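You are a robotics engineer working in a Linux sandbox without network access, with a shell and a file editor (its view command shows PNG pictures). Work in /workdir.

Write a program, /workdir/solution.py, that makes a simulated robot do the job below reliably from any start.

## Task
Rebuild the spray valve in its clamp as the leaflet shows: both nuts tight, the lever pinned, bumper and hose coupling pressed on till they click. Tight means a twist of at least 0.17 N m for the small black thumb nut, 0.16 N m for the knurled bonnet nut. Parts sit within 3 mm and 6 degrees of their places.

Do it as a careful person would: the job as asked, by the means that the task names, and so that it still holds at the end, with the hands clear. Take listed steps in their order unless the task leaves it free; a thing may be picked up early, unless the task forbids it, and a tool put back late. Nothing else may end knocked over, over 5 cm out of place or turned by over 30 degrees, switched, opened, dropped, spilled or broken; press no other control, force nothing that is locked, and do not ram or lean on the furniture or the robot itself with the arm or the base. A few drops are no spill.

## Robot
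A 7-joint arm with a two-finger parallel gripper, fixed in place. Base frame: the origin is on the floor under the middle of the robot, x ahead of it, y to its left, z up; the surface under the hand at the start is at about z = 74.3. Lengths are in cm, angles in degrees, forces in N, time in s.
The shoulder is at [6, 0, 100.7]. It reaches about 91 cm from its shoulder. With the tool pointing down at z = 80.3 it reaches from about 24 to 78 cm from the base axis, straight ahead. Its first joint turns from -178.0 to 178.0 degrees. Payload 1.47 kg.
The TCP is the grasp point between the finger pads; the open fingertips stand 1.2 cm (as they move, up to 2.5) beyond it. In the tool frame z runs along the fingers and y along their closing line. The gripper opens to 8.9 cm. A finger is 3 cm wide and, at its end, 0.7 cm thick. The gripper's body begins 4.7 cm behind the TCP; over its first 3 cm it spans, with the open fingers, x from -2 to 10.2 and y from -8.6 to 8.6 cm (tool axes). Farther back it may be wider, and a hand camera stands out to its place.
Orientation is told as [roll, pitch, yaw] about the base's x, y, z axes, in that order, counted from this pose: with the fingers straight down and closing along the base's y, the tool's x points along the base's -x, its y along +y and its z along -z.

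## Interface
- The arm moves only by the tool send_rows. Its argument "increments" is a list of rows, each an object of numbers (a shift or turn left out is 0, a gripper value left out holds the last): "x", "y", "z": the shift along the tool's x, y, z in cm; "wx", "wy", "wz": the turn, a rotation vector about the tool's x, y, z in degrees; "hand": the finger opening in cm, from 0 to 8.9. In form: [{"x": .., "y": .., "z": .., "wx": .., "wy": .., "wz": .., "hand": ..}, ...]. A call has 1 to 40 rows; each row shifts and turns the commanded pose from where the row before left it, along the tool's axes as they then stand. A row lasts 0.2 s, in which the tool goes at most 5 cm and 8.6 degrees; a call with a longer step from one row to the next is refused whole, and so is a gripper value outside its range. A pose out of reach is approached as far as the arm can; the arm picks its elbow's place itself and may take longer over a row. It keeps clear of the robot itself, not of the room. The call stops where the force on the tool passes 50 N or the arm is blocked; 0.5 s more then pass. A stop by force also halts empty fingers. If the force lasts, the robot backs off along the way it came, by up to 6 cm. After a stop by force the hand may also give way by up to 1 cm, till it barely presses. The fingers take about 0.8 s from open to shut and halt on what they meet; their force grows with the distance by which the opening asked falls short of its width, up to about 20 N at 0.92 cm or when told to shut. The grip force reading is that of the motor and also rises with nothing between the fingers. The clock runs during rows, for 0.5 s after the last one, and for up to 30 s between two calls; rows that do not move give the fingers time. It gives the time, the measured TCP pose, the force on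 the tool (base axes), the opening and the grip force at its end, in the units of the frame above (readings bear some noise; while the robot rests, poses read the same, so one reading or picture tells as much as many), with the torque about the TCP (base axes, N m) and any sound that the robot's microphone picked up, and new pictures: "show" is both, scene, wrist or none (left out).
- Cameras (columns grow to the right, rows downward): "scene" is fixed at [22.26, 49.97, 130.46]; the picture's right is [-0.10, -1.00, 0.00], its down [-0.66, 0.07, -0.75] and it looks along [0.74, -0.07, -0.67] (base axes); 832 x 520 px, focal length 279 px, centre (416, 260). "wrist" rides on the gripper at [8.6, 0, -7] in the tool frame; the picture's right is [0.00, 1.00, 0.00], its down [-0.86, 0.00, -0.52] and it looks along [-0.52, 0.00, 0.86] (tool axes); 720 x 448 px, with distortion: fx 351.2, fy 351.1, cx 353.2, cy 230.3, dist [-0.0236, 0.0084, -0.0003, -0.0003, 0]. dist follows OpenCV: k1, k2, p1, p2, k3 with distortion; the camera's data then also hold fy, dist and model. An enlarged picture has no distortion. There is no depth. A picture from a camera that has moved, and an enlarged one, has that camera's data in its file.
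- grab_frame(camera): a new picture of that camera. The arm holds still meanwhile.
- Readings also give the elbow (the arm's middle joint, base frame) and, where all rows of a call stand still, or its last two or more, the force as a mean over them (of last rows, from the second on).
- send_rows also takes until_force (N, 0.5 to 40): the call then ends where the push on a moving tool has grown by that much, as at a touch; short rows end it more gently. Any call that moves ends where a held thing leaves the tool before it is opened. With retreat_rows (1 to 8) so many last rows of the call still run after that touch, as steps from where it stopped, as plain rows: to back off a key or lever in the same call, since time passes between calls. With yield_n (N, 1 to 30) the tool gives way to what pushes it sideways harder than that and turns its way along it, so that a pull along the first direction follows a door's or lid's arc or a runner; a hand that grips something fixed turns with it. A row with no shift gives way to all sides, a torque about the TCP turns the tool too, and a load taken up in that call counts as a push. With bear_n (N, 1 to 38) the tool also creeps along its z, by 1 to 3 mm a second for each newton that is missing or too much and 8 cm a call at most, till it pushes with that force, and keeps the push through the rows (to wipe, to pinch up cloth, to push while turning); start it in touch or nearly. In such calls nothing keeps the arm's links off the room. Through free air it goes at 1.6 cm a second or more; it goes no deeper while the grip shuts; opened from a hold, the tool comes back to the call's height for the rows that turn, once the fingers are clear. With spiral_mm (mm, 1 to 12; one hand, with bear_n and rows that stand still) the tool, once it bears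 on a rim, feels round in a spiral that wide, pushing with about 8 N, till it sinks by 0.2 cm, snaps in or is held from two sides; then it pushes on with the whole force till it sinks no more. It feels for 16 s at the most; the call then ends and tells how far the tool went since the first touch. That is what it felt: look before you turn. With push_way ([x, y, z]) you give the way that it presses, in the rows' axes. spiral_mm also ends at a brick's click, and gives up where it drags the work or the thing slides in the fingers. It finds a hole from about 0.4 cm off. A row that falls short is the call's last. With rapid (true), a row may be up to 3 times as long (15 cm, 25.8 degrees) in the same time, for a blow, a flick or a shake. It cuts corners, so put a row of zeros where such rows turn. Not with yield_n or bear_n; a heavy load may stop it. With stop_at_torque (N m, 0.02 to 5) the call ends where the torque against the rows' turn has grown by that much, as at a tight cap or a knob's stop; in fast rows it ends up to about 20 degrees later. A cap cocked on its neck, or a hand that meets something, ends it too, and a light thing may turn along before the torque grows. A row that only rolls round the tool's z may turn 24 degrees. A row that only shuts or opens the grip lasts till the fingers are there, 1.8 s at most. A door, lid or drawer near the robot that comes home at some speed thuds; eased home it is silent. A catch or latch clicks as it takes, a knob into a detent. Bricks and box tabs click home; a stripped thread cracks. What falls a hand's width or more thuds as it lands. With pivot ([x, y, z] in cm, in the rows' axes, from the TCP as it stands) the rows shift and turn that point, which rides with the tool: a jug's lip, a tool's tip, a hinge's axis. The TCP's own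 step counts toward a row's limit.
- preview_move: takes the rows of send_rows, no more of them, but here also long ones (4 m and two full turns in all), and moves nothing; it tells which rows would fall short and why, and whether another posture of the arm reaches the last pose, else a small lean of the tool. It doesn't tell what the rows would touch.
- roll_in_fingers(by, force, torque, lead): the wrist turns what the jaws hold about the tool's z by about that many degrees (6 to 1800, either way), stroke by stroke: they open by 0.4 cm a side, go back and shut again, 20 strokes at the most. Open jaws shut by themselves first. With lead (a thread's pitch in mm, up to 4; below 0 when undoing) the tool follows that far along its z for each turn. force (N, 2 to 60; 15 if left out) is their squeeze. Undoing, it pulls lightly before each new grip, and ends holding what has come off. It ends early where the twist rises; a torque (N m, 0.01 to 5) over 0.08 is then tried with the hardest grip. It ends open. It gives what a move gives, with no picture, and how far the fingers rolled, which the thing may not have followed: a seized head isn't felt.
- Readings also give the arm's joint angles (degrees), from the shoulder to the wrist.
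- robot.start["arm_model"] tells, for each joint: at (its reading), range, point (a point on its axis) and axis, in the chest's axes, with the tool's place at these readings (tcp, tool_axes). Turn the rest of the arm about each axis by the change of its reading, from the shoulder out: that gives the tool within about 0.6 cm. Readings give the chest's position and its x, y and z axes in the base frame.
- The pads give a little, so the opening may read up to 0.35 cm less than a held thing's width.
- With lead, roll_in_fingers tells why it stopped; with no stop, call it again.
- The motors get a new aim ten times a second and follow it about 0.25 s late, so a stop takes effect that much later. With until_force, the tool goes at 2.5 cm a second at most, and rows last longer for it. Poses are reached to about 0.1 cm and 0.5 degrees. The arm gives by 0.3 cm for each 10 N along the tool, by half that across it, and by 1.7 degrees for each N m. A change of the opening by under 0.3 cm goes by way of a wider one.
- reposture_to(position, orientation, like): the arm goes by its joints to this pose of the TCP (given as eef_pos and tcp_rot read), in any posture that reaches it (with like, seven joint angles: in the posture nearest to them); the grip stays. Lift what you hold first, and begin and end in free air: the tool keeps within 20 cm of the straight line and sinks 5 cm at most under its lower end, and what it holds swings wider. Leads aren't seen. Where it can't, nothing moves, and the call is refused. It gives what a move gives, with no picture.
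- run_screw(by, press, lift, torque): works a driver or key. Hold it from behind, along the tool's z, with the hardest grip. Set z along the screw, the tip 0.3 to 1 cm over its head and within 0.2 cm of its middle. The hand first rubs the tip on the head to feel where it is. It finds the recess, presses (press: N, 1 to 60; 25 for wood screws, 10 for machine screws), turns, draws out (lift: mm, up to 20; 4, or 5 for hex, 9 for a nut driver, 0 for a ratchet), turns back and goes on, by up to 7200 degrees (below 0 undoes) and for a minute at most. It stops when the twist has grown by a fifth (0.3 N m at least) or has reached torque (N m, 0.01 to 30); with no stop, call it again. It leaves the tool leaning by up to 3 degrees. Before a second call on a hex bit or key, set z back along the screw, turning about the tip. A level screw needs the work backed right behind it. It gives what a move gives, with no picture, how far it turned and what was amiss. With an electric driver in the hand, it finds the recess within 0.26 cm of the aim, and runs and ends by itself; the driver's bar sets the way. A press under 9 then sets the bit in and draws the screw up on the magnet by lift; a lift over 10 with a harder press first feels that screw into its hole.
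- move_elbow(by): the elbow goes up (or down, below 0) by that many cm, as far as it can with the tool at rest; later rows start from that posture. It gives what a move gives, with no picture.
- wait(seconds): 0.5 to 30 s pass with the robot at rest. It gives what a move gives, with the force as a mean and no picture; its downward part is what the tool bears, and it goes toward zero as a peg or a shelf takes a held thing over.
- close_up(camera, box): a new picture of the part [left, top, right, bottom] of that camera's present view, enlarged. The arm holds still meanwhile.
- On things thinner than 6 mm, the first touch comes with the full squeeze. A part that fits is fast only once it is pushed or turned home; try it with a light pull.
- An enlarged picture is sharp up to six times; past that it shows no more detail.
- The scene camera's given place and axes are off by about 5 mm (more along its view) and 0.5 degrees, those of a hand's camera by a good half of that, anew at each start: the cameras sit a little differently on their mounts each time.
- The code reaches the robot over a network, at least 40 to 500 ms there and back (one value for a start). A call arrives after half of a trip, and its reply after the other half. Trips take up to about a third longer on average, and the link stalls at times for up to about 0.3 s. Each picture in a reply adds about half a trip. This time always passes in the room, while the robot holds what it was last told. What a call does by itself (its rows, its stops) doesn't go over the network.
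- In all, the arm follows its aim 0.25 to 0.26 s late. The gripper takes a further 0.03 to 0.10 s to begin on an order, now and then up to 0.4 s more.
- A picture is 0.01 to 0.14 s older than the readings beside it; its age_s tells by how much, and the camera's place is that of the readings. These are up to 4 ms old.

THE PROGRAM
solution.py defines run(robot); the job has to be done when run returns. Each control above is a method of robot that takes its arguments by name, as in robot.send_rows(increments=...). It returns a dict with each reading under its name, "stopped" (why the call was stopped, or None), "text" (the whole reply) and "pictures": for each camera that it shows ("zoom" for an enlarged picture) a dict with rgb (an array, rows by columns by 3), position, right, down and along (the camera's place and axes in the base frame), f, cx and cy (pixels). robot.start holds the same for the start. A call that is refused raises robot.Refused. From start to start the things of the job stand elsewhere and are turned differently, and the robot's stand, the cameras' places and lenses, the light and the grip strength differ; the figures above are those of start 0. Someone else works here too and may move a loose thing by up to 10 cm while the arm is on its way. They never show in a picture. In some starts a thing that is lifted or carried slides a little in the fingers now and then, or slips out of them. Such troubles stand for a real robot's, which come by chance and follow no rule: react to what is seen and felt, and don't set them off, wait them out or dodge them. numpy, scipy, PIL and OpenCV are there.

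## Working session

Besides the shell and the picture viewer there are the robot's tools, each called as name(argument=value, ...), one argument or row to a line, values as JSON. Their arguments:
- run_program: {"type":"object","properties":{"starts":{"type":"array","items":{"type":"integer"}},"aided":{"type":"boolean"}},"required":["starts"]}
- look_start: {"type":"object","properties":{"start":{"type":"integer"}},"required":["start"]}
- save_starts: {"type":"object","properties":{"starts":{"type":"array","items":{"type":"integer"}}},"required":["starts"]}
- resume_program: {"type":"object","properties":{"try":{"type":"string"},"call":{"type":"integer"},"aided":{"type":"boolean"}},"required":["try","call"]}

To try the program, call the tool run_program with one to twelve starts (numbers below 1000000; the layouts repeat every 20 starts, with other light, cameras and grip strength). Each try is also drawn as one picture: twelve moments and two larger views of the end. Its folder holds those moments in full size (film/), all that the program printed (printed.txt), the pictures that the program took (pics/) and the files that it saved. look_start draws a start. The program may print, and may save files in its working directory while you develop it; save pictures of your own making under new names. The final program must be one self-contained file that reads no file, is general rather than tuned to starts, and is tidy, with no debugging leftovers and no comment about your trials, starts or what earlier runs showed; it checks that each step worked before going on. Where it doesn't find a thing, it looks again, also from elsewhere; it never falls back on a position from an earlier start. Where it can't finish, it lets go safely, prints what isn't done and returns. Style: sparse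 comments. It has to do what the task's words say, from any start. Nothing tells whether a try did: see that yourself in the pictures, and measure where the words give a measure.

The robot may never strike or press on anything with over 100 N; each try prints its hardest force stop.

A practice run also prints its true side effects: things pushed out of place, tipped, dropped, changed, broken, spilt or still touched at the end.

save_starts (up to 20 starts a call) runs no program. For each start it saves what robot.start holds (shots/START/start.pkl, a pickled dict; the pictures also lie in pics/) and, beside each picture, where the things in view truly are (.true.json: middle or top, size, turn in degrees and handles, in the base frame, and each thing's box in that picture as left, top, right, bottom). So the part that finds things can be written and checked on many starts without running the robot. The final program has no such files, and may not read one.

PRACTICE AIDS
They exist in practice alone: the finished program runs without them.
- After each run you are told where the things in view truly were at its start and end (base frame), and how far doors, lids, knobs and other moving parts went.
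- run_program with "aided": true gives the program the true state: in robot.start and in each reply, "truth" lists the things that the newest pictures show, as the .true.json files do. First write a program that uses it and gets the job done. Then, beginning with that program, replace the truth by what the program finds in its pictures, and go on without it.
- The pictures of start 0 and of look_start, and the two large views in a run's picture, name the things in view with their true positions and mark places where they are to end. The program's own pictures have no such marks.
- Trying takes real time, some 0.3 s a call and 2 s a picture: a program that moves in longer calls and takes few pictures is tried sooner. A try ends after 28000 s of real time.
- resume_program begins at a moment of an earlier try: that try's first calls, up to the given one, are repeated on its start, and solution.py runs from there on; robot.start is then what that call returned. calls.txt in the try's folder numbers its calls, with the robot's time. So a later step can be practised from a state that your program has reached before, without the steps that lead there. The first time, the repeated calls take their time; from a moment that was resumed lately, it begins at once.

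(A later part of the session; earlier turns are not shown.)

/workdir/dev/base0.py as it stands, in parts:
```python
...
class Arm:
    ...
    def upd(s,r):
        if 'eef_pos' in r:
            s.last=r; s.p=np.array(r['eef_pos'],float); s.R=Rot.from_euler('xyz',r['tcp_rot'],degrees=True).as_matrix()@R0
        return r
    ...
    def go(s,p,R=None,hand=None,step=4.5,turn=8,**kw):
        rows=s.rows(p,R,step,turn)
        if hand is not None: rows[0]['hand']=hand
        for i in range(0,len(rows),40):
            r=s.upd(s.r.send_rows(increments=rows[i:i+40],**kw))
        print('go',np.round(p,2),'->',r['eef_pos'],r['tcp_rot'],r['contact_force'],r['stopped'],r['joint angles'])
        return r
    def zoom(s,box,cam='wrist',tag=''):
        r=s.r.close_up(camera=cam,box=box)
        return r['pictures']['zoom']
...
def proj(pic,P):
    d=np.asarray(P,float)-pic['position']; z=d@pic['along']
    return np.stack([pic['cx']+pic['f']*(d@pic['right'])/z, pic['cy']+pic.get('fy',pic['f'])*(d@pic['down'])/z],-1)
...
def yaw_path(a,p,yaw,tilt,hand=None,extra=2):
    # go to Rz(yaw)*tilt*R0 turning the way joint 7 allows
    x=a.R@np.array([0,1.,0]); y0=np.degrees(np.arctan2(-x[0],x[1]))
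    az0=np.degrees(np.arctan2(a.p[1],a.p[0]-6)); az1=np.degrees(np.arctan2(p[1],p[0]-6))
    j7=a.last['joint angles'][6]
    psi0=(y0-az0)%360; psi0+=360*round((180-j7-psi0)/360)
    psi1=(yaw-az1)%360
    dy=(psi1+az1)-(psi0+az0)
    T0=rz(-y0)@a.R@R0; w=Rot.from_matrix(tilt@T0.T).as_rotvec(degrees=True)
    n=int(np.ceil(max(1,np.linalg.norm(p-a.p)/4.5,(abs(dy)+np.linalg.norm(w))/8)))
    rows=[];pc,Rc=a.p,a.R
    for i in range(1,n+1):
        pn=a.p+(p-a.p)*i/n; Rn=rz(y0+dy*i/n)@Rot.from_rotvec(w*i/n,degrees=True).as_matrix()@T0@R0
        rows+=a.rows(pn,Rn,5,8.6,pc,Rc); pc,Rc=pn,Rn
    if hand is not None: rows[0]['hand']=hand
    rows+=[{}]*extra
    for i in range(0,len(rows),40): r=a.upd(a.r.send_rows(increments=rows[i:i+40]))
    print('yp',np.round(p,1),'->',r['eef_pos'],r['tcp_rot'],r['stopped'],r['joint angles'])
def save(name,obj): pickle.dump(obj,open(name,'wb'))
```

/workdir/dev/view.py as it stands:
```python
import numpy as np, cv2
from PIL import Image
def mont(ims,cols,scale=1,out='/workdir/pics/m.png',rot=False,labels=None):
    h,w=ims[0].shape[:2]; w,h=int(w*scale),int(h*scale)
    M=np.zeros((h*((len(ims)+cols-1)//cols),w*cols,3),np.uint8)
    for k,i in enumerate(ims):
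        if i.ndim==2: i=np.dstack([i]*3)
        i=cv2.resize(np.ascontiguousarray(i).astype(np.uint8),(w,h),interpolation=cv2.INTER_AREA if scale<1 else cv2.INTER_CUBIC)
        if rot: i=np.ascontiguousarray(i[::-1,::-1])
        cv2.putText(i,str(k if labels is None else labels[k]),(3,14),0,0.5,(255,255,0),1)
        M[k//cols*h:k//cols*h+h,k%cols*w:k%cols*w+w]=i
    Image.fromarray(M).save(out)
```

View /workdir/pics/m.png

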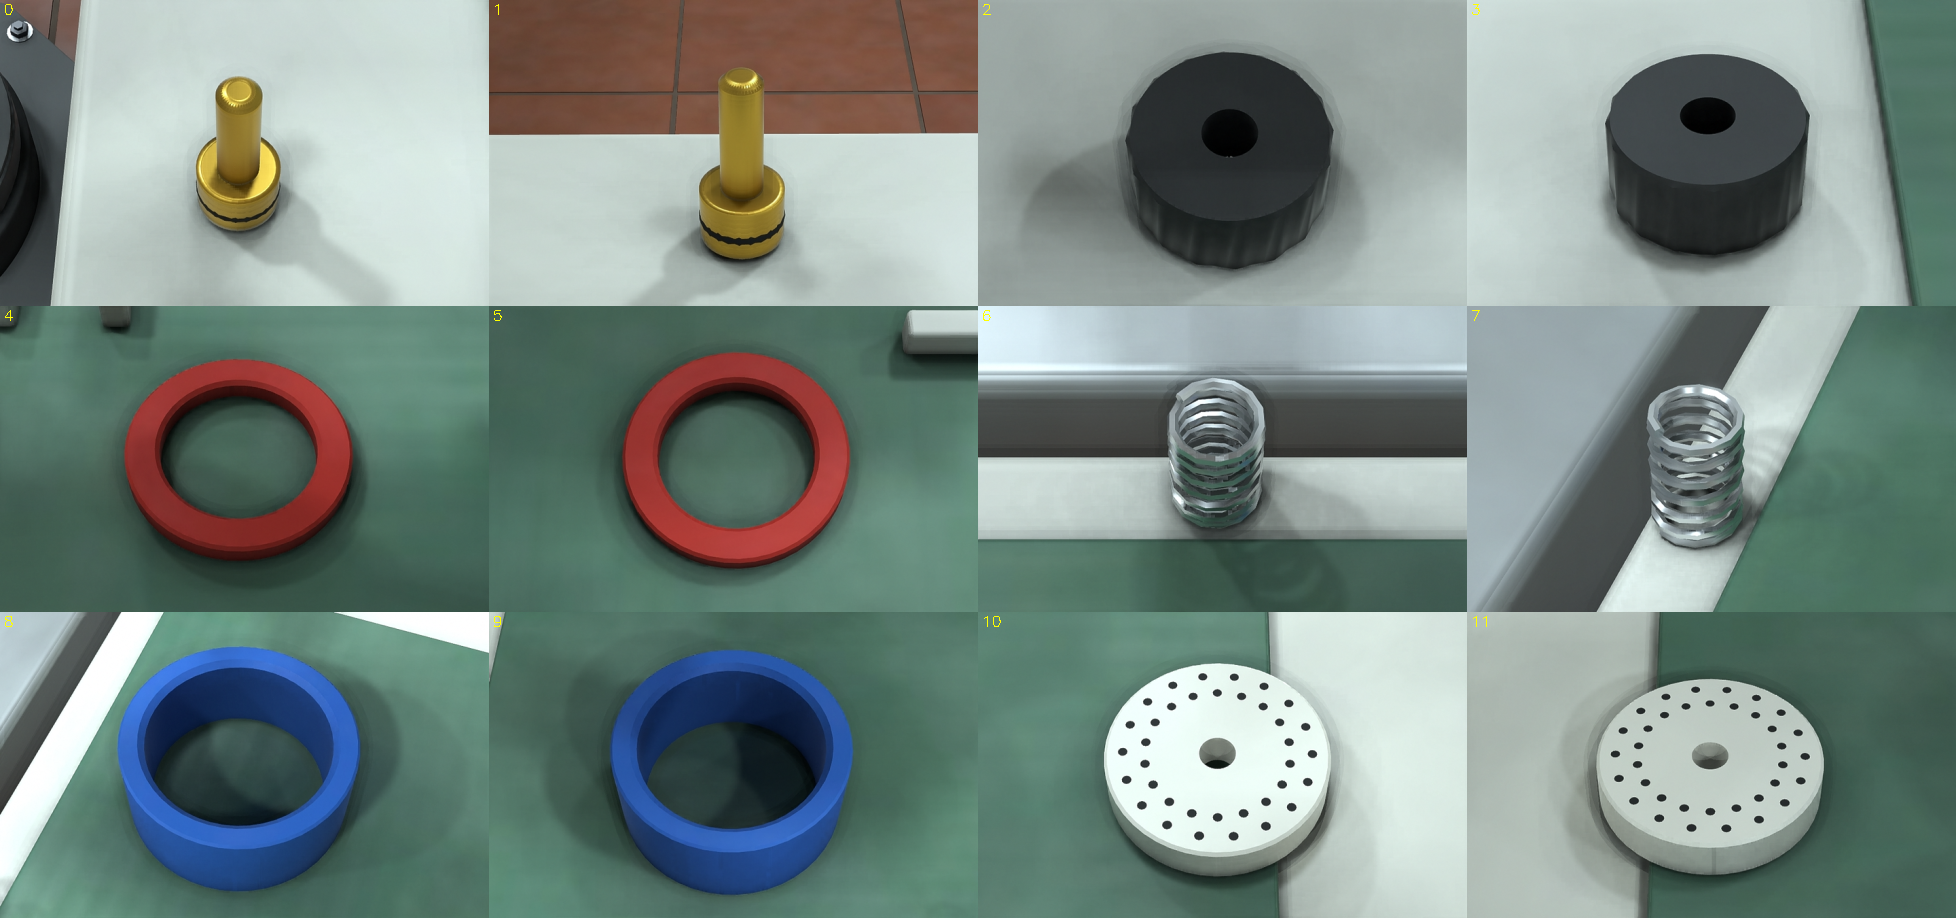

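View /workdir/pics/m2.png

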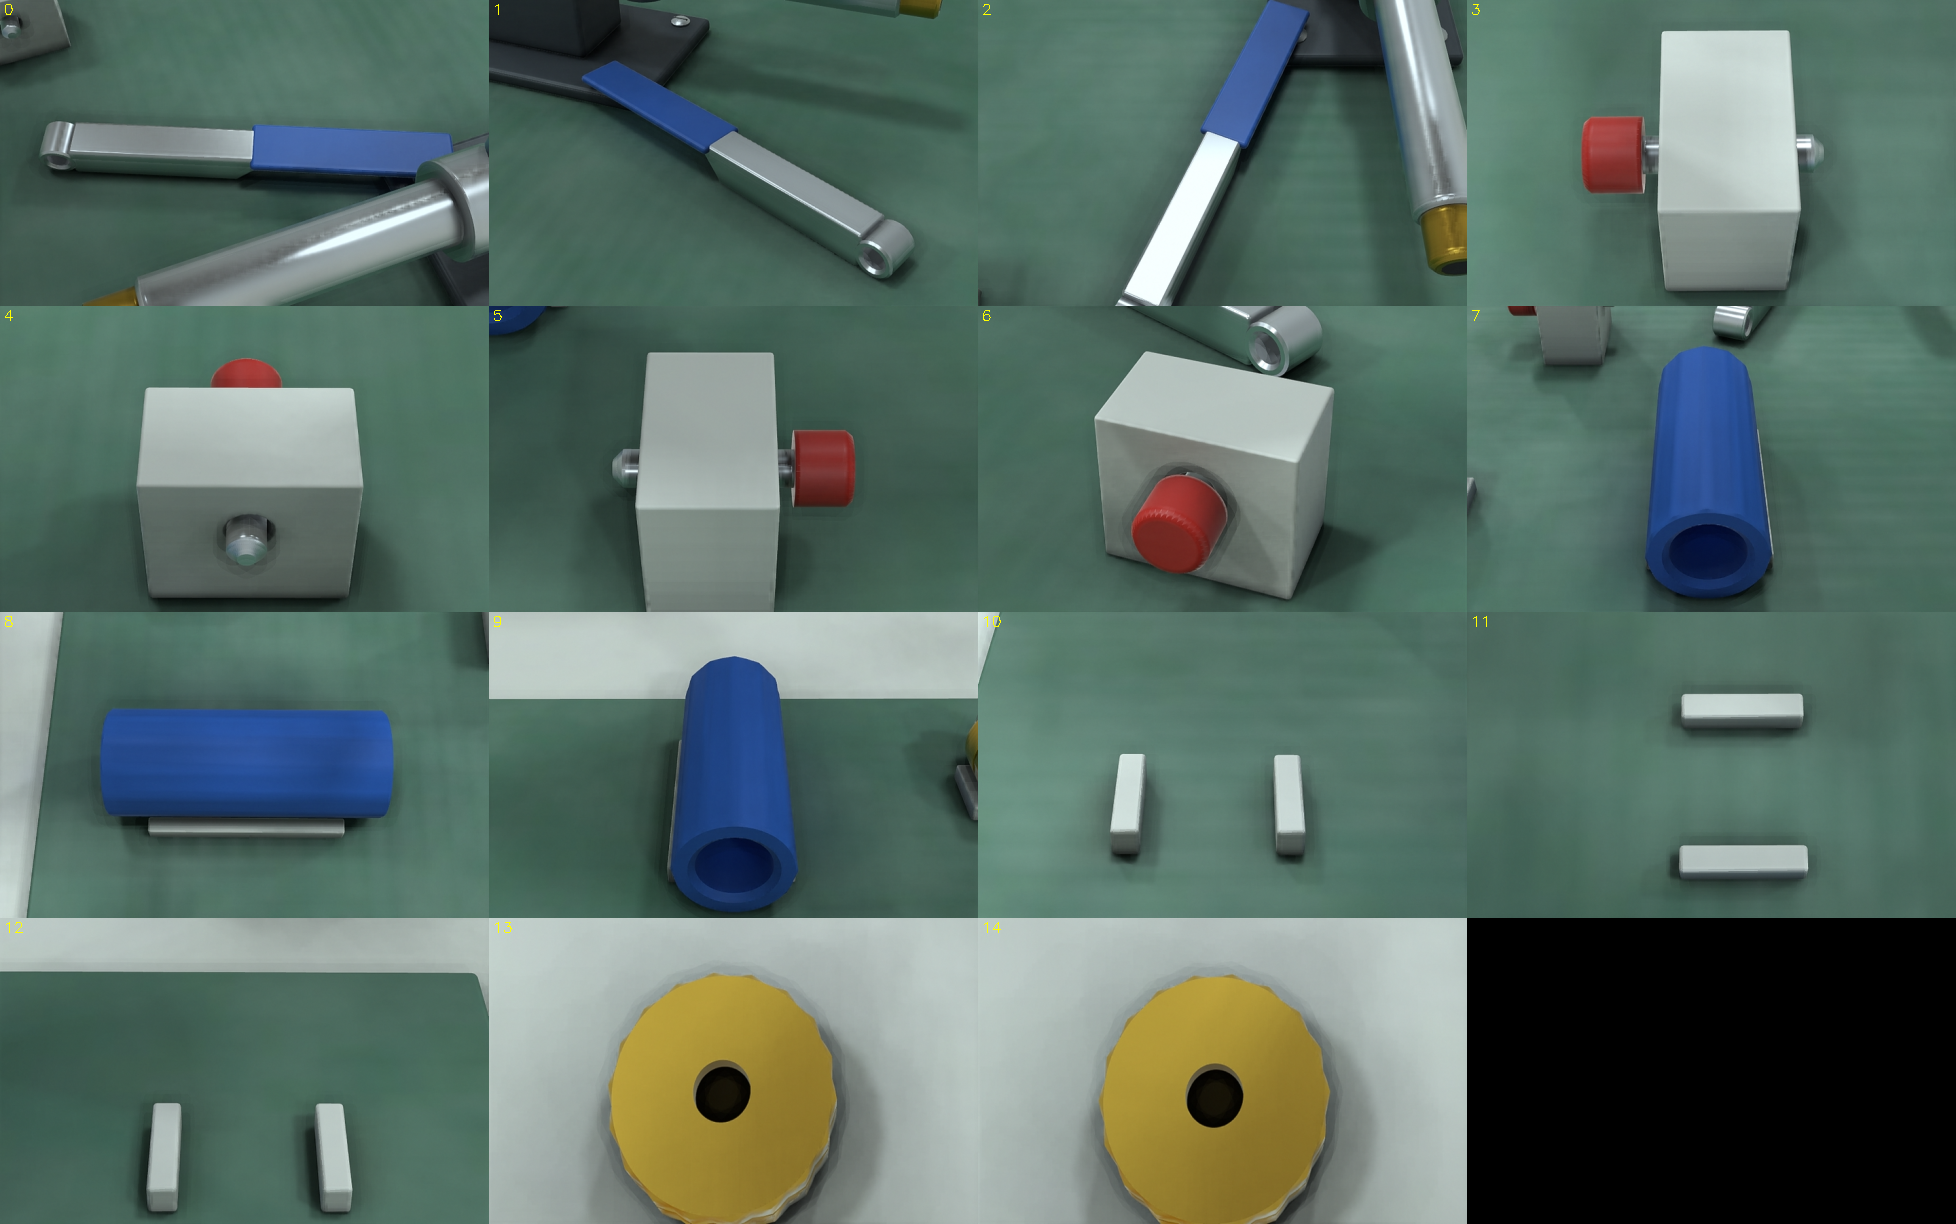

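```bash
cd /workdir/dev; python3 -c "
import pickle;from view import *
D=pickle.load(open('../runs/009_start6/data.pkl','rb'))
for k in D:
  for d in D[k]: print(k[:10],d['last'])
mont([D['knurled bonnet nut'][0]['fr']['rgb'],D['hose coupling'][2]['fr']['rgb'],D['grip sleeve'][2]['fr']['rgb'],D['grip sleeve'][1]['fr']['rgb']],2,0.7,rot=True)
"
```

```text
valve stem {'eef_pos': [32.55, -38.44, 81.33], 'tcp_rot': [-0.1, -0.1, 90.0], 'joint angles': [-28.0, 14.9, -27.6, 128.3, 11.1, 39.0, 26.5]}
valve stem {'eef_pos': [35.44, -39.08, 82.4], 'tcp_rot': [0.3, -20.1, 179.8], 'joint angles': [-32.2, 25.0, -16.3, 109.0, -9.3, 60.7, -42.2]}
small blac {'eef_pos': [33.6, -9.29, 80.36], 'tcp_rot': [-0.1, 0.0, 180.0], 'joint angles': [-15.9, -15.6, -3.1, 164.4, -1.5, 31.2, -17.6]}
small blac {'eef_pos': [34.47, -10.77, 81.12], 'tcp_rot': [0.1, -14.8, 90.0], 'joint angles': [-25.2, -9.3, -2.6, 155.5, 18.9, 42.5, 47.3]}
face gaske {'eef_pos': [46.62, -7.79, 80.28], 'tcp_rot': [0.0, 0.1, 89.9], 'joint angles': [-22.1, 6.4, 11.2, 140.3, -2.3, 33.5, 81.0]}
face gaske {'eef_pos': [45.75, -8.13, 81.96], 'tcp_rot': [0.1, 9.8, -179.9], 'joint angles': [-23.0, -1.6, 11.3, 149.9, 6.0, 22.2, -17.2]}
valve spri {'eef_pos': [55.51, 4.23, 80.85], 'tcp_rot': [0.1, -0.2, 90.0], 'joint angles': [-22.9, 20.9, 28.5, 121.4, -14.6, 41.1, 105.1]}
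valve spri {'eef_pos': [53.63, 2.42, 82.01], 'tcp_rot': [0.2, -15.1, 20.4], 'joint angles': [-19.1, 9.0, 20.9, 139.3, 6.1, 18.1, 155.2]}
rubber bum {'eef_pos': [60.61, -2.16, 84.64], 'tcp_rot': [-0.3, 0.0, 19.6], 'joint angles': [-16.7, 23.2, 16.0, 108.3, -8.6, 49.5, 164.1]}
rubber bum {'eef_pos': [61.74, -0.48, 84.74], 'tcp_rot': [-0.1, -0.1, -89.9], 'joint angles': [-49.0, 40.3, 58.8, 102.9, -39.6, 60.3, -65.2]}
spray face {'eef_pos': [67.66, -21.83, 85.68], 'tcp_rot': [0.1, 0.1, 90.0], 'joint angles': [-34.5, 45.0, 22.8, 73.2, -17.7, 65.3, 79.7]}
spray face {'eef_pos': [67.96, -14.86, 85.78], 'tcp_rot': [0.1, -10.1, -89.9], 'joint angles': [-43.6, 48.2, 49.2, 81.1, -48.3, 69.8, -76.0]}
squeeze le {'eef_pos': [53.36, -28.13, 85.02], 'tcp_rot': [0.0, 0.0, 160.1], 'joint angles': [-64.4, 28.1, 38.2, 106.2, -21.5, 52.9, 3.6]}
squeeze le {'eef_pos': [45.44, -30.0, 85.05], 'tcp_rot': [-0.2, -19.9, 20.1], 'joint angles': [-66.0, 10.3, 24.2, 129.7, 24.5, 33.7, 97.8]}
squeeze le {'eef_pos': [51.72, -29.37, 85.0], 'tcp_rot': [0.1, -0.1, 90.1], 'joint angles': [-56.5, 23.9, 26.3, 108.5, -13.4, 50.7, 66.3]}
pivot pin {'eef_pos': [43.61, -32.99, 82.8], 'tcp_rot': [0.2, -0.2, 89.6], 'joint angles': [-64.4, 18.4, 24.1, 119.9, -10.6, 44.0, 56.7]}
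pivot pin {'eef_pos': [44.98, -33.61, 83.42], 'tcp_rot': [0.0, -10.0, -179.9], 'joint angles': [-70.8, 28.3, 36.8, 106.9, -25.9, 61.0, -21.4]}
pivot pin {'eef_pos': [43.6, -32.04, 83.47], 'tcp_rot': [-0.1, -10.3, -90.1], 'joint angles': [-90.4, 20.4, 54.0, 125.9, -38.4, 41.7, -100.0]}
pivot pin {'eef_pos': [41.0, -34.47, 83.14], 'tcp_rot': [0.2, -20.2, 20.0], 'joint angles': [-69.4, 13.2, 19.6, 128.6, 26.1, 35.1, 88.5]}
grip sleev {'eef_pos': [48.17, -45.43, 83.09], 'tcp_rot': [-0.1, -20.3, 89.7], 'joint angles': [-64.5, 54.9, 23.4, 59.6, -5.4, 83.3, 43.7]}
grip sleev {'eef_pos': [47.94, -42.04, 84.33], 'tcp_rot': [0.1, 9.9, -179.6], 'joint angles': [-83.6, 34.5, 42.1, 103.3, -21.5, 44.7, -34.0]}
grip sleev {'eef_pos': [48.38, -38.38, 83.28], 'tcp_rot': [-0.1, -19.9, -90.3], 'joint angles': [-80.0, 31.7, 46.8, 111.8, -56.8, 46.8, -88.8]}
hose coupl {'eef_pos': [41.18, -45.86, 82.52], 'tcp_rot': [-0.3, -20.1, 90.3], 'joint angles': [-72.9, 45.6, 23.6, 76.9, -4.9, 76.5, 38.0]}
hose coupl {'eef_pos': [39.21, -42.77, 82.12], 'tcp_rot': [0.2, 10.2, 179.9], 'joint angles': [-97.1, 29.0, 44.9, 116.7, -19.3, 37.4, -42.0]}
hose coupl {'eef_pos': [41.17, -40.18, 82.59], 'tcp_rot': [-0.2, -19.8, -89.9], 'joint angles': [-92.5, 25.5, 49.1, 122.4, -57.4, 39.0, -93.1]}
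knurled bo {'eef_pos': [49.91, -53.61, 88.97], 'tcp_rot': [0.2, -4.1, 130.0], 'joint angles': [-54.9, 68.3, 21.1, 23.4, -19.5, 93.8, 3.4]}
knurled bo {'eef_pos': [49.7, -53.42, 89.75], 'tcp_rot': [-0.2, -4.3, 124.6], 'joint angles': [-54.8, 68.2, 20.4, 22.1, -18.1, 95.2, 8.2]}
```

View /workdir/runs/009_start6/film.png

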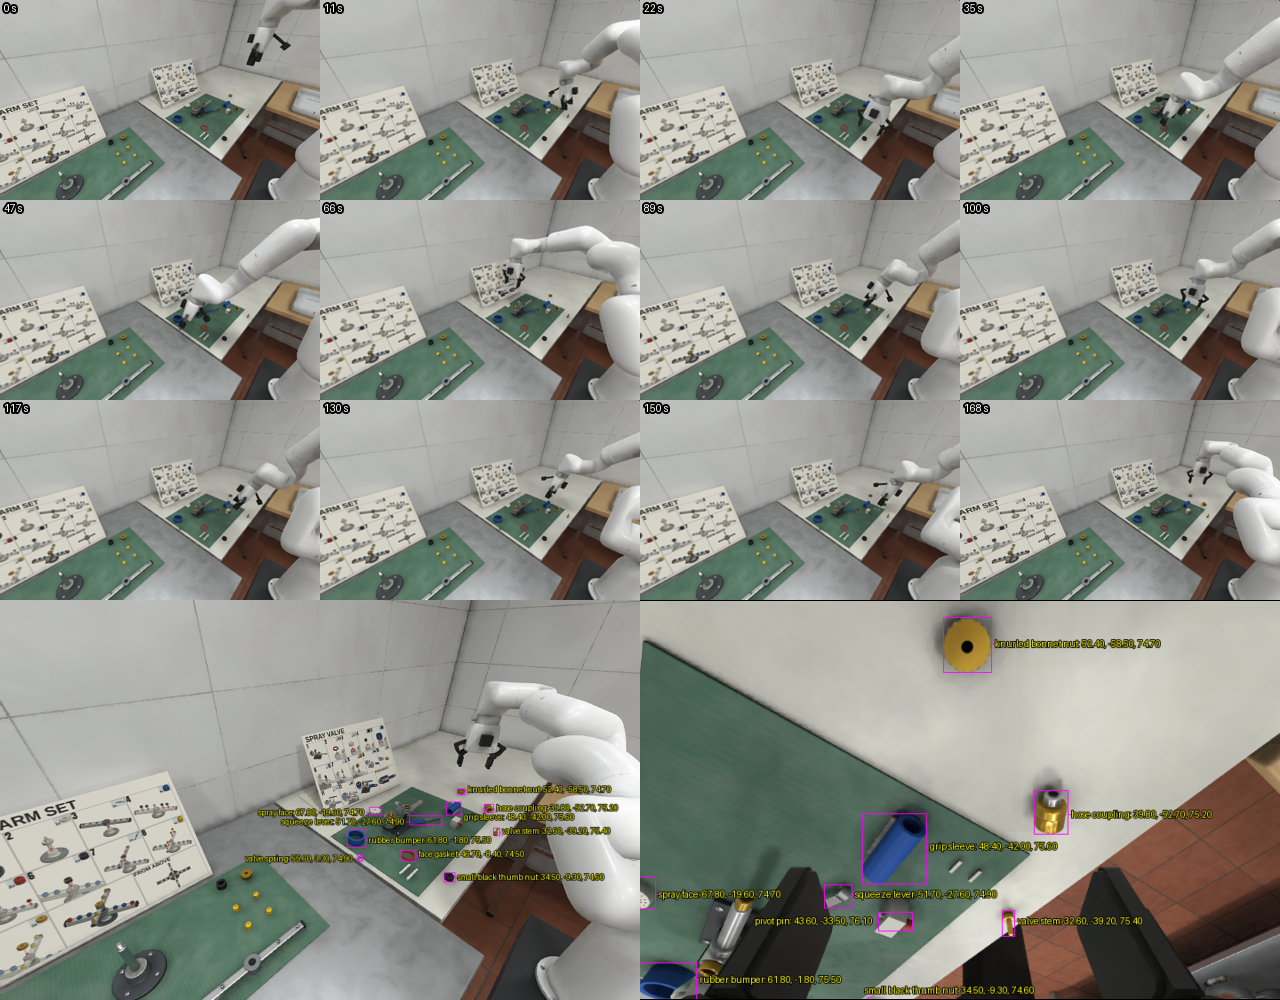

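```bash
cd /workdir/dev; sed -i "s/^    print('yp'/    if r['stopped']: print('yp'/; s/^        print('go'/        if r['stopped']: print('go'/" base0.py; cat > e6.py <<'E'
def run(robot):
    a=Arm(robot)
    sc=robot.start['pictures']['scene']
    P=np.array([50,0,112.])
    d=P-sc['position']; az=np.degrees(np.arctan2(d[1],d[0]))
    data=[]
    for yaw,hands in ((az+180,(8.9,6,4,2,0)),(az+90,(8.9,1))):
        yaw_path(a,P,yaw,np.eye(3))
        for h in hands:
            a.upd(robot.send_rows(increments=[{'hand':h}]))
            c=proj(sc,P+[0,0,6]); H=55
            z=a.zoom([c[0]-H*1.6,c[1]-H*1.3,c[0]+H*1.6,c[1]+H*.7],'scene')
            c=proj(sc,P+[0,0,3]); H=40
            z2=a.zoom([c[0]-H*1.6,c[1]-H,c[0]+H*1.6,c[1]+H],'scene')
            data.append(dict(last={k:a.last[k] for k in ('eef_pos','tcp_rot','grip_width')},z=z,z2=z2))
    save('grip.pkl',data)
    data=[]
    yaw_path(a,np.array([50,-50,95.]),90,np.eye(3))
    for h in (8.9,7,5.7,4.2,2.6,1.2,0.6,0):
        a.upd(robot.send_rows(increments=[{'hand':h}]))
        data.append(dict(last={k:a.last[k] for k in ('eef_pos','tcp_rot','grip_width')},fr=a.zoom([0,0,720,448]),z=a.zoom([170,220,540,448])))
    save('fing.pkl',data)
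    yaw_path(a,np.array([42,-25,90.]),90,np.eye(3))
    a.go([40,-22,78])
    for h in (0,1.2,2.6,4.2,5.7,8.9):
        a.upd(robot.send_rows(increments=[{'hand':h}]))
        r=a.upd(robot.send_rows(increments=[{'z':0.1}]*30,until_force=4)); t=(r['eef_pos'],r['contact_force'],r['stopped'])
        r=a.upd(robot.wait(seconds=0.5)); print(h,t,r['eef_pos'],r['contact_force'])
        a.upd(robot.send_rows(increments=[{'z':-0.6}]))
E
cat base0.py e6.py > ../solution.py
```

```text
(no output)
```

run_program(
  starts=[6],
)

```text
start 6: the program ran to its end; ended at 72 s after 74 calls; force stops 0; side effects: none; picture: runs/010_start6/film.png
truly, at the start (base frame, cm): face gasket middle [46.7, -8.4, 74.5], turned -73.0 degrees; spray face middle [67.8, -19.6, 74.7], turned 119.0 degrees; valve spring middle [55.6, 3.3, 74.9], turned 146.0 degrees; valve stem middle [32.6, -39.2, 75.4], turned 161.0 degrees; grip sleeve middle [48.4, -42.0, 75.6], turned 0.0 degrees; squeeze lever middle [51.7, -27.6, 74.9], turned 67.0 degrees; pivot pin middle [43.6, -33.5, 76.1], turned -90.0 degrees; small black thumb nut middle [34.5, -9.3, 74.6], turned -19.0 degrees; rubber bumper middle [61.8, -1.8, 75.5], turned 18.0 degrees; knurled bonnet nut middle [52.4, -58.5, 74.7], turned 127.0 degrees; hose coupling middle [41.0, -42.9, 75.5], turned 180.0 degrees
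truly, at the end (base frame, cm): face gasket middle [46.7, -8.4, 74.5], turned -73.0 degrees; spray face middle [67.8, -19.6, 74.7], turned 119.0 degrees; valve spring middle [55.6, 3.3, 74.9], turned 146.0 degrees; valve stem middle [32.6, -39.2, 75.4], turned 161.0 degrees; grip sleeve middle [48.4, -42.0, 75.6], turned 0.0 degrees; squeeze lever middle [51.7, -27.6, 74.9], turned 67.0 degrees; pivot pin middle [43.6, -33.5, 76.1], turned -90.0 degrees; small black thumb nut middle [34.5, -9.3, 74.6], turned -19.0 degrees; rubber bumper middle [61.8, -1.8, 75.5], turned 18.0 degrees; hose coupling middle [41.0, -42.9, 75.5], turned 180.0 degrees; spray valve leaflet middle [85.1, -25.6, 87.3], turned -96.0 degrees
0 ([40.34, -21.97, 76.73], [-0.3, 0.3, 0.0], "stopped in row 15: the force on the tool changed by as much as was asked; the commanded pose now lies on the row's line, as far along as the tool got") [40.35, -21.98, 76.73] [0.4, 0.4, 0.0]
1.2 ([40.37, -21.97, 76.82], [-0.4, -0.2, 0.7], "stopped in row 9: the force on the tool changed by as much as was asked; the commanded pose now lies on the row's line, as far along as the tool got") [40.39, -21.97, 76.82] [0.0, 0.6, -0.1]
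2.6 ([40.35, -21.91, 76.82], [-0.2, 0.5, -0.3], "stopped in row 9: the force on the tool changed by as much as was asked; the commanded pose now lies on the row's line, as far along as the tool got") [40.36, -21.92, 76.82] [0.0, 0.3, -0.2]
4.2 ([40.43, -22.0, 76.69], [-0.2, 0.3, -0.1], "stopped in row 9: the force on the tool changed by as much as was asked; the commanded pose now lies on the row's line, as far along as the tool got") [40.37, -21.93, 76.7] [0.6, 1.4, -0.1]
5.7 ([40.46, -21.92, 76.48], [-1.0, -0.4, 0.8], "stopped in row 12: the force on the tool changed by as much as was asked; the commanded pose now lies on the row's line, as far along as the tool got") [40.46, -21.92, 76.48] [0.5, 0.3, 1.2]
8.9 ([40.36, -21.91, 75.49], [-1.1, 0.7, 1.1], "stopped in row 19: the force on the tool changed by as much as was asked; the commanded pose now lies on the row's line, as far along as the tool got") [40.37, -21.95, 75.5] [-0.2, 0.2, 2.0]
```

```bash
cd /workdir/dev; cat > g1.py <<'E'
import pickle;from view import *
from ba1 import *
D=pickle.load(open('../runs/010_start6/grip.pkl','rb'))
ims=[]
for k in (0,2,4,5):
  for key in ('z','z2'):
    d=D[k]; p=d[key]; R=Rot.from_euler('xyz',d['last']['tcp_rot'],degrees=True).as_matrix()@np.diag([-1,1,-1]); o=np.array(d['last']['eef_pos'])
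    if key=='z2': continue
    # rectify onto the tool's y-z or x-z plane
    g=np.mgrid[-16:4:0.025,-13:13:0.025]
    ax=1 if k<5 else 0
    P=o+g[1][...,None]*R[:,ax]+g[0][...,None]*R[:,2]
    q=proj(p,np.zeros(6),P).astype(np.float32)
    im=cv2.remap((255*(p['rgb']/255.)**0.55).astype(np.uint8),q[...,0],q[...,1],1)
    for t in range(-16,5,2):
        cv2.line(im,(0,int((t+16)*40)),(1040,int((t+16)*40)),(0,255,255) if t else (255,0,0),1); cv2.putText(im,str(t),(0,int((t+16)*40)),0,.6,(255,0,0),2)
    for t in range(-12,13,2):
        cv2.line(im,(int((t+13)*40),0),(int((t+13)*40),800),(0,255,255) if t else (255,0,0),1); cv2.putText(im,str(t),(int((t+13)*40),790),0,.6,(255,0,0),2)
    ims.append(im)
mont(ims,2,0.8)
D=pickle.load(open('../runs/010_start6/fing.pkl','rb'))
mont([(255*(d['fr']['rgb']/255.)**0.55).astype(np.uint8) for d in D],4,0.6,out='/workdir/pics/m2.png',labels=[d['last']['grip_width'] for d in D])
E
python3 g1.py
```

```text
(no output)
```

View /workdir/pics/m.png

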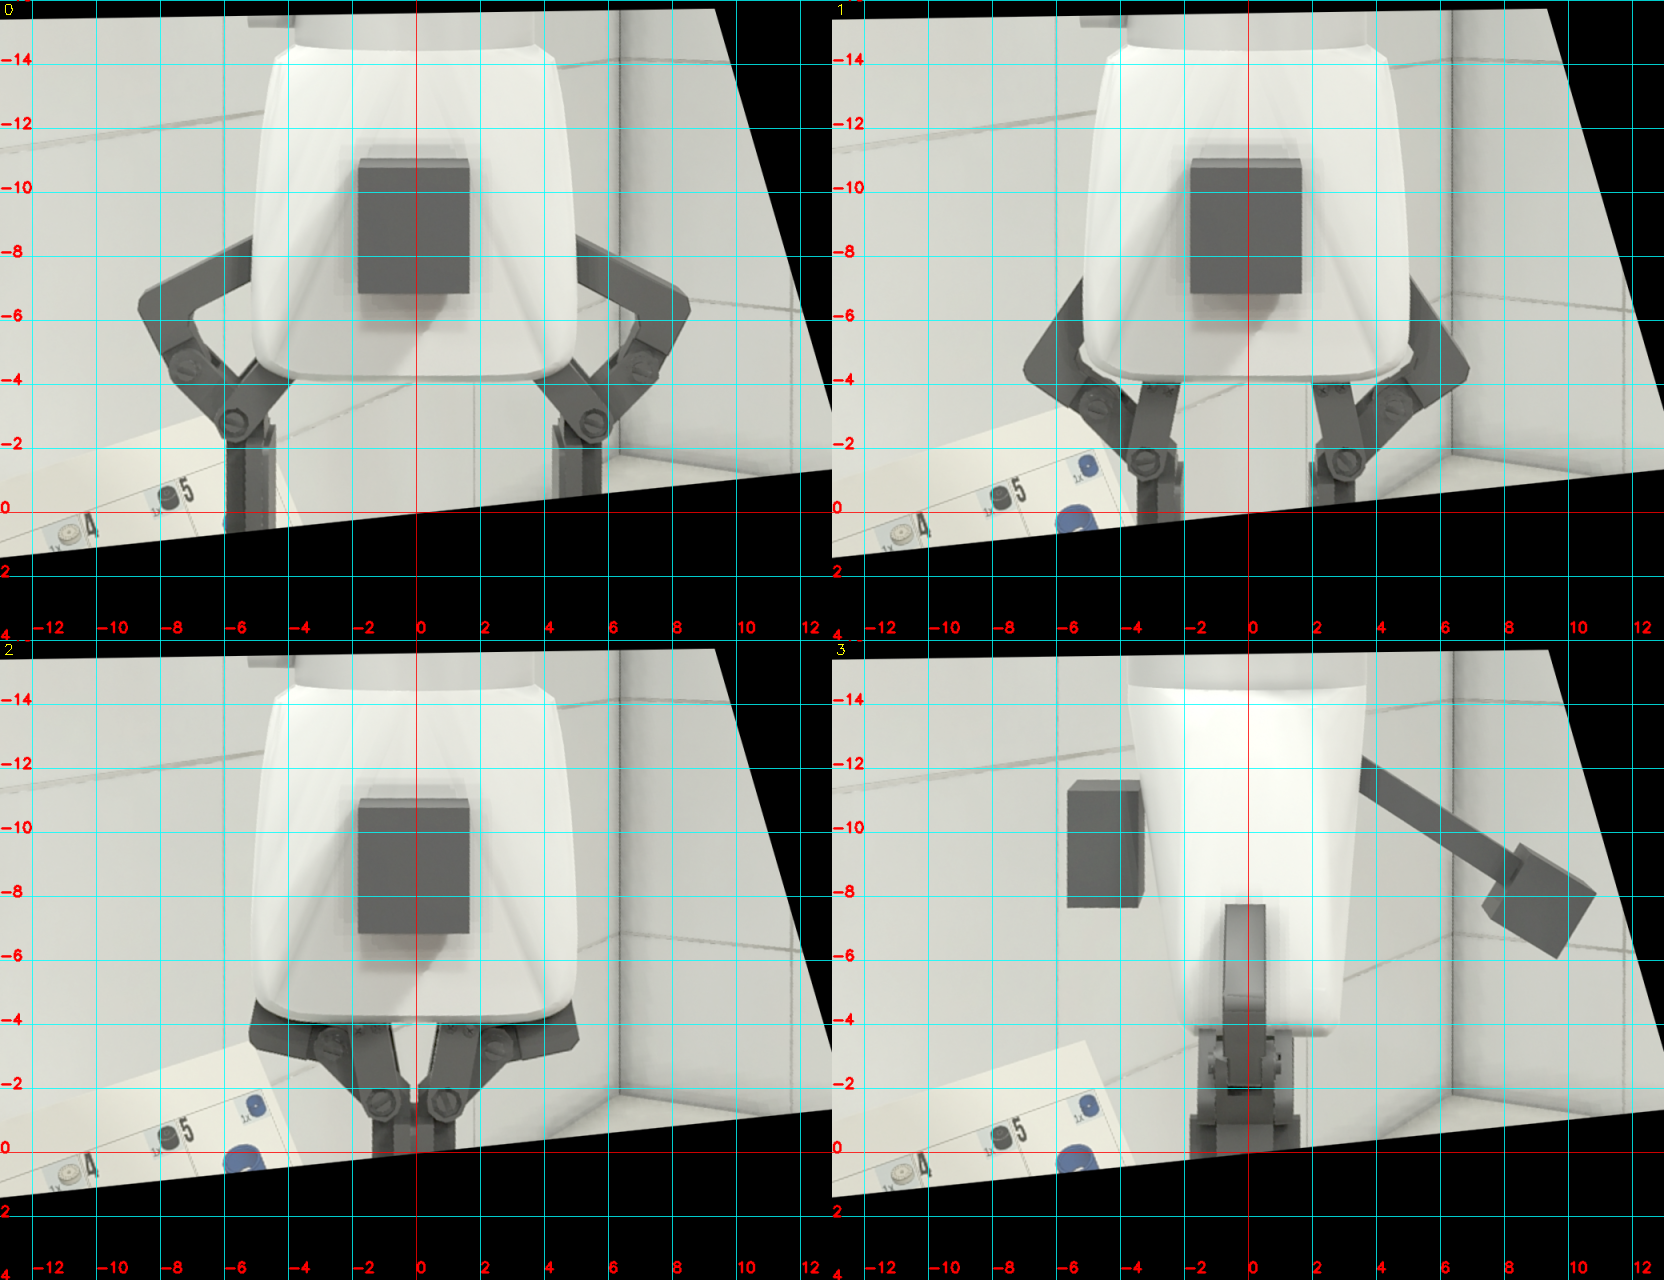

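View /workdir/pics/m2.png

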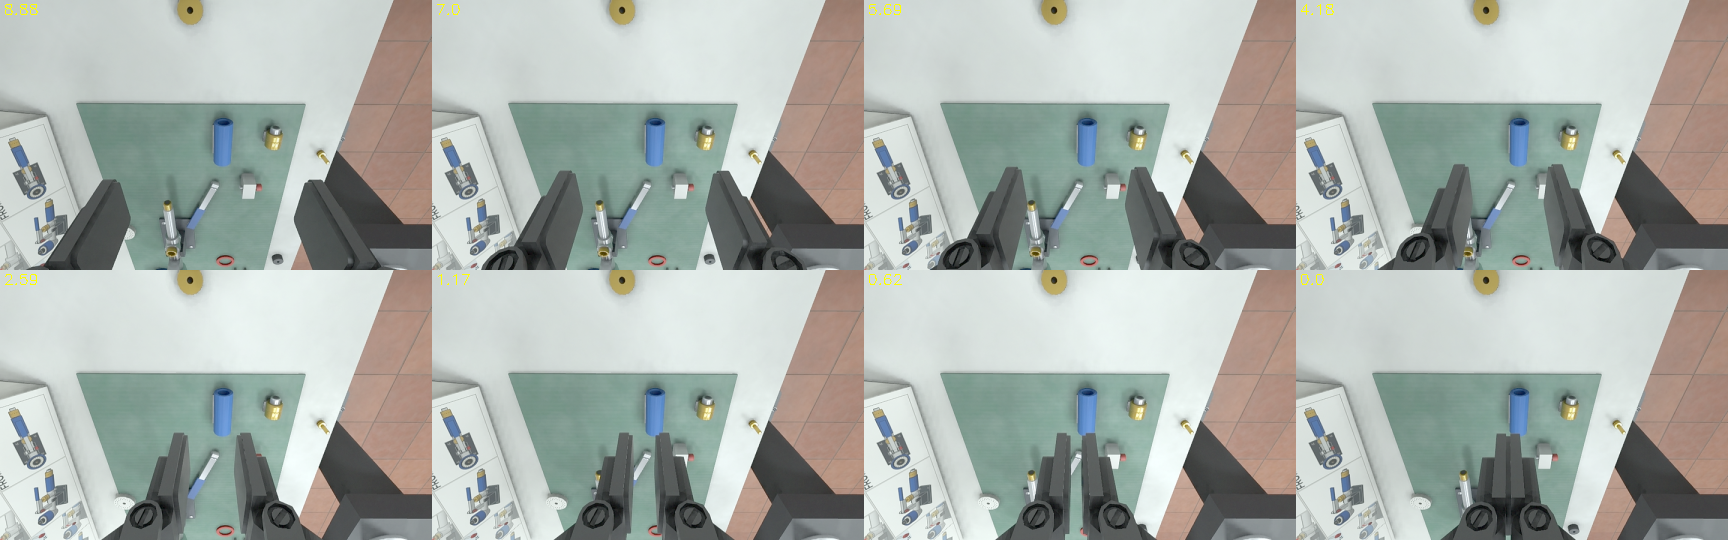

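```bash
cd /workdir/dev; cat > c1.py <<'E'
from ba1 import *
D=pickle.load(open('../runs/009_start6/data.pkl','rb'))
L=[d for k in D for d in D[k]]+pickle.load(open('../runs/008_start6/data.pkl','rb'))
A=[];b=[];W=[]
for d in L:
    R=Rot.from_euler('xyz',d['last']['tcp_rot'],degrees=True).as_matrix()@np.diag([-1,1,-1]); p=d['fr']
    A.append(np.c_[R,np.eye(3)]); b.append(p['position']-d['last']['eef_pos'])
    W.append(R.T@np.array([p['right'],p['down'],p['along']]).T)
x=np.linalg.lstsq(np.vstack(A),np.concatenate(b),rcond=None)[0]; print(x)
r=(np.vstack(A)@x-np.concatenate(b)).reshape(-1,3); print(r.std(0)); 
np.set_printoptions(precision=4)
m=Rot.from_matrix(W).mean(); print(m.as_matrix()); print((m.inv()*Rot.from_matrix(W)).as_rotvec(degrees=True).std(0))
for s in range(20):
    d=pickle.load(open(f'../shots/{s}/start.pkl','rb')); p=d['pictures']['wrist']
    R=Rot.from_euler('xyz',d['tcp_rot'],degrees=True).as_matrix()@np.diag([-1,1,-1])
    print(s,R.T@(p['position']-d['eef_pos']),R.T@p['along'],R.T@p['right'],p['cx'],p['cy'],np.array(d['arm_model']['tcp'])+d['chest position']-d['eef_pos'])
E
python3 c1.py
```

```text
[ 8.626  0.002 -6.999 -0.033  0.11  -0.136]
[0.016 0.017 0.014]
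[[ 0.001  -0.8559 -0.5171]
 [ 1.      0.0008  0.0005]
 [-0.     -0.5171  0.8559]]
[0.0332 0.0308 0.0324]
0 [ 8.61 -0.1  -6.89] [-0.5165 -0.0008  0.8563] [-0.0007  1.      0.0004] 353.2 230.3 [0.   0.01 0.  ]
1 [ 8.55  0.06 -6.89] [-0.5169  0.0011  0.8561] [ 0.0002  1.     -0.0013] 353.2 230.3 [ 0.02  0.   -0.02]
2 [ 8.59  0.05 -6.91] [-0.5168  0.0009  0.8561] [ 0.0014  1.     -0.0002] 353.2 230.3 [ 0.02 -0.05  0.01]
3 [ 8.6 -0.1 -6.9] [-0.5169 -0.0004  0.856 ] [0.0002 1.     0.0006] 353.2 230.3 [-0.01 -0.02  0.  ]
4 [ 8.59  0.11 -6.87] [-0.5184  0.0013  0.8551] [ 0.0003  1.     -0.0014] 353.2 230.3 [ 0.    0.01 -0.01]
5 [ 8.56 -0.04 -6.9 ] [-0.5163 -0.0003  0.8564] [-0.001   1.     -0.0001] 353.2 230.3 [-0.01  0.01  0.02]
6 [ 8.67  0.1  -6.87] [-0.5174  0.0007  0.8557] [0.0017 1.     0.0002] 353.2 230.3 [-0.02  0.    0.02]
7 [ 8.63 -0.07 -6.91] [-0.517   0.0001  0.856 ] [0.0008 1.     0.0004] 353.2 230.3 [ 0.01 -0.01  0.01]
8 [ 8.71  0.05 -6.89] [-0.5161 -0.0008  0.8565] [-0.0009  1.      0.0003] 353.2 230.3 [ 0.02 -0.01  0.01]
9 [ 8.53  0.09 -6.87] [-0.5173  0.0006  0.8558] [ 0.      1.     -0.0007] 353.2 230.3 [0.02 0.   0.03]
10 [ 8.66 -0.07 -6.88] [-0.5159 -0.0006  0.8566] [0.0007 1.     0.0011] 353.2 230.3 [-0.02 -0.02  0.02]
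11 [ 8.7   0.1  -6.86] [-0.5168 -0.001   0.8561] [-0.0016  1.      0.0001] 353.2 230.3 [0.01 0.01 0.01]
12 [ 8.53  0.03 -6.86] [-0.517   0.0016  0.856 ] [ 0.0024  1.     -0.0004] 353.2 230.3 [0.   0.   0.02]
13 [ 8.74    0.0353 -6.85  ] [-0.5155  0.0001  0.8568] [0.0004 1.     0.0002] 353.2 230.3 [-0.02 -0.04  0.  ]
14 [ 8.64 -0.08 -6.89] [-0.5169  0.0016  0.856 ] [ 0.0018  1.     -0.0007] 353.2 230.3 [ 0.02 -0.01  0.02]
15 [ 8.57  0.08 -6.86] [-0.5168 -0.0004  0.8562] [-0.0015  1.     -0.0004] 353.2 230.3 [ 0.02 -0.01 -0.03]
16 [ 8.6879 -0.0069 -6.9152] [-0.5164  0.001   0.8563] [-0.0008  1.     -0.0016] 353.2 230.3 [-0.02 -0.02 -0.03]
17 [ 8.54  0.08 -6.84] [-0.5182  0.0012  0.8553] [ 0.0015  1.     -0.0005] 353.2 230.3 [ 0.01  0.01 -0.02]
18 [ 8.71  0.02 -6.89] [-0.5169 -0.001   0.856 ] [0.0014 1.     0.002 ] 353.2 230.3 [ 0.   -0.01 -0.01]
19 [ 8.66  0.06 -6.89] [-0.518   0.0007  0.8554] [0.0024 1.     0.0006] 353.2 230.3 [ 0.   -0.02  0.  ]
```

```bash
cd /workdir/dev; cat > meas.py <<'E'
from ba1 import *
def circle(c,r,ax=(0,0,1),n=60,a0=0,a1=360):
    ax=np.array(ax,float); ax/=np.linalg.norm(ax); e=np.cross(ax,[0.3,0.5,0.81] if abs(ax[2])<.9 else [0,1,0]); e/=np.linalg.norm(e); g=np.cross(ax,e)
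    a=np.radians(np.linspace(a0,a1,n,endpoint=False))[:,None]
    return np.asarray(c)+r*(np.cos(a)*e+np.sin(a)*g), -np.sin(a)*e+np.cos(a)*g
def yel(rgb):
    f=cv2.GaussianBlur(rgb.astype(np.float32),(0,0),1.0); return (f[...,0]-f[...,2])/(f[...,0]+f[...,2]+20)
def edges(p,he,P,T,img,rng):
    q=proj(p,he,P,-.5); t=proj(p,he,P+.01*T,-.5)-q; n=np.c_[-t[:,1],t[:,0]]; n/=np.linalg.norm(n,axis=1)[:,None]
    s=np.arange(-rng,rng+.1,.5); g=(q[:,None]+s[None,:,None]*n[:,None]).astype(np.float32)
    v=cv2.remap(img,g[...,0],g[...,1],1,borderMode=cv2.BORDER_CONSTANT,borderValue=(np.nan,)*3)
    d=np.abs(np.gradient(v,axis=1)); d=d if d.ndim==2 else np.linalg.norm(d,axis=2)
    ok=np.isfinite(d).all(1); d=np.nan_to_num(d); k=(d*np.exp(-.5*(s/rng)**2)).argmax(1); ok&=(k>0)&(k<len(s)-1); k=k.clip(1,len(s)-2); i=np.arange(len(k))
    a,b,c=d[i,k-1],d[i,k],d[i,k+1]; o=s[k]+.5*np.clip(.5*(a-c)/(a-2*b+c-1e-9),-1,1)
    return q+o[:,None]*n,n,ok*b
def rect(p,he,o,e1,e2,r1,r2,res=100,gam=.7,grid=1):
    g=np.mgrid[r2[1]:r2[0]:-1/res,r1[0]:r1[1]:1/res]
    q=proj(p,he,np.asarray(o)+g[1][...,None]*np.asarray(e1)+g[0][...,None]*np.asarray(e2),-.5).astype(np.float32)
    im=cv2.remap((255*(p['rgb']/255.)**gam).astype(np.uint8),q[...,0],q[...,1],cv2.INTER_CUBIC); ov=im.copy()
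    for t in np.arange(np.ceil(r1[0]/grid)*grid,r1[1],grid):
        x=int(round((t-r1[0])*res)); cv2.line(ov,(x,0),(x,9999),(255,0,255),1); cv2.putText(im,'%g'%t,(x+2,im.shape[0]-4),0,.45,(255,0,0),1)
    for t in np.arange(np.ceil(r2[0]/grid)*grid,r2[1],grid):
        y=int(round((r2[1]-t)*res)); cv2.line(ov,(0,y),(9999,y),(255,0,255),1); cv2.putText(im,'%g'%t,(2,y-3),0,.45,(255,0,0),1)
    return cv2.addWeighted(im,.65,ov,.35,0)
def draw(p,he,Ps,im=None):
    im=(255*(p['rgb']/255.)**.7).astype(np.uint8) if im is None else im
    for P in Ps:
        for q in proj(p,he,P,-.5).reshape(-1,2):
            if np.abs(q).max()<3000: cv2.circle(im,(int(q[0]*16),int(q[1]*16)),14,(255,0,255),-1,cv2.LINE_AA,4)
    return im
E
cat > m1.py <<'E'
from meas import *
D=pickle.load(open('../runs/008_start6/data.pkl','rb'))
he=np.array([-0.022,-0.095,0.405,-0.294,-0.072,-0.078]); H=np.array([56.848,-12.291,81.607])
o=np.array([H[0],H[1],74.3]); 
ims=[rect(D[k]['zs'][j],he,o,[0,-1,0],[0,0,1],(c-3.2,c+3.2),z) for k in (0,8) for j,c,z in ((0,0,(5,10)),(1,5.5,(6,11)),(2,11,(3,8)))]
mont(ims,3,1)
E
python3 m1.py
```

```text
(no output)
```

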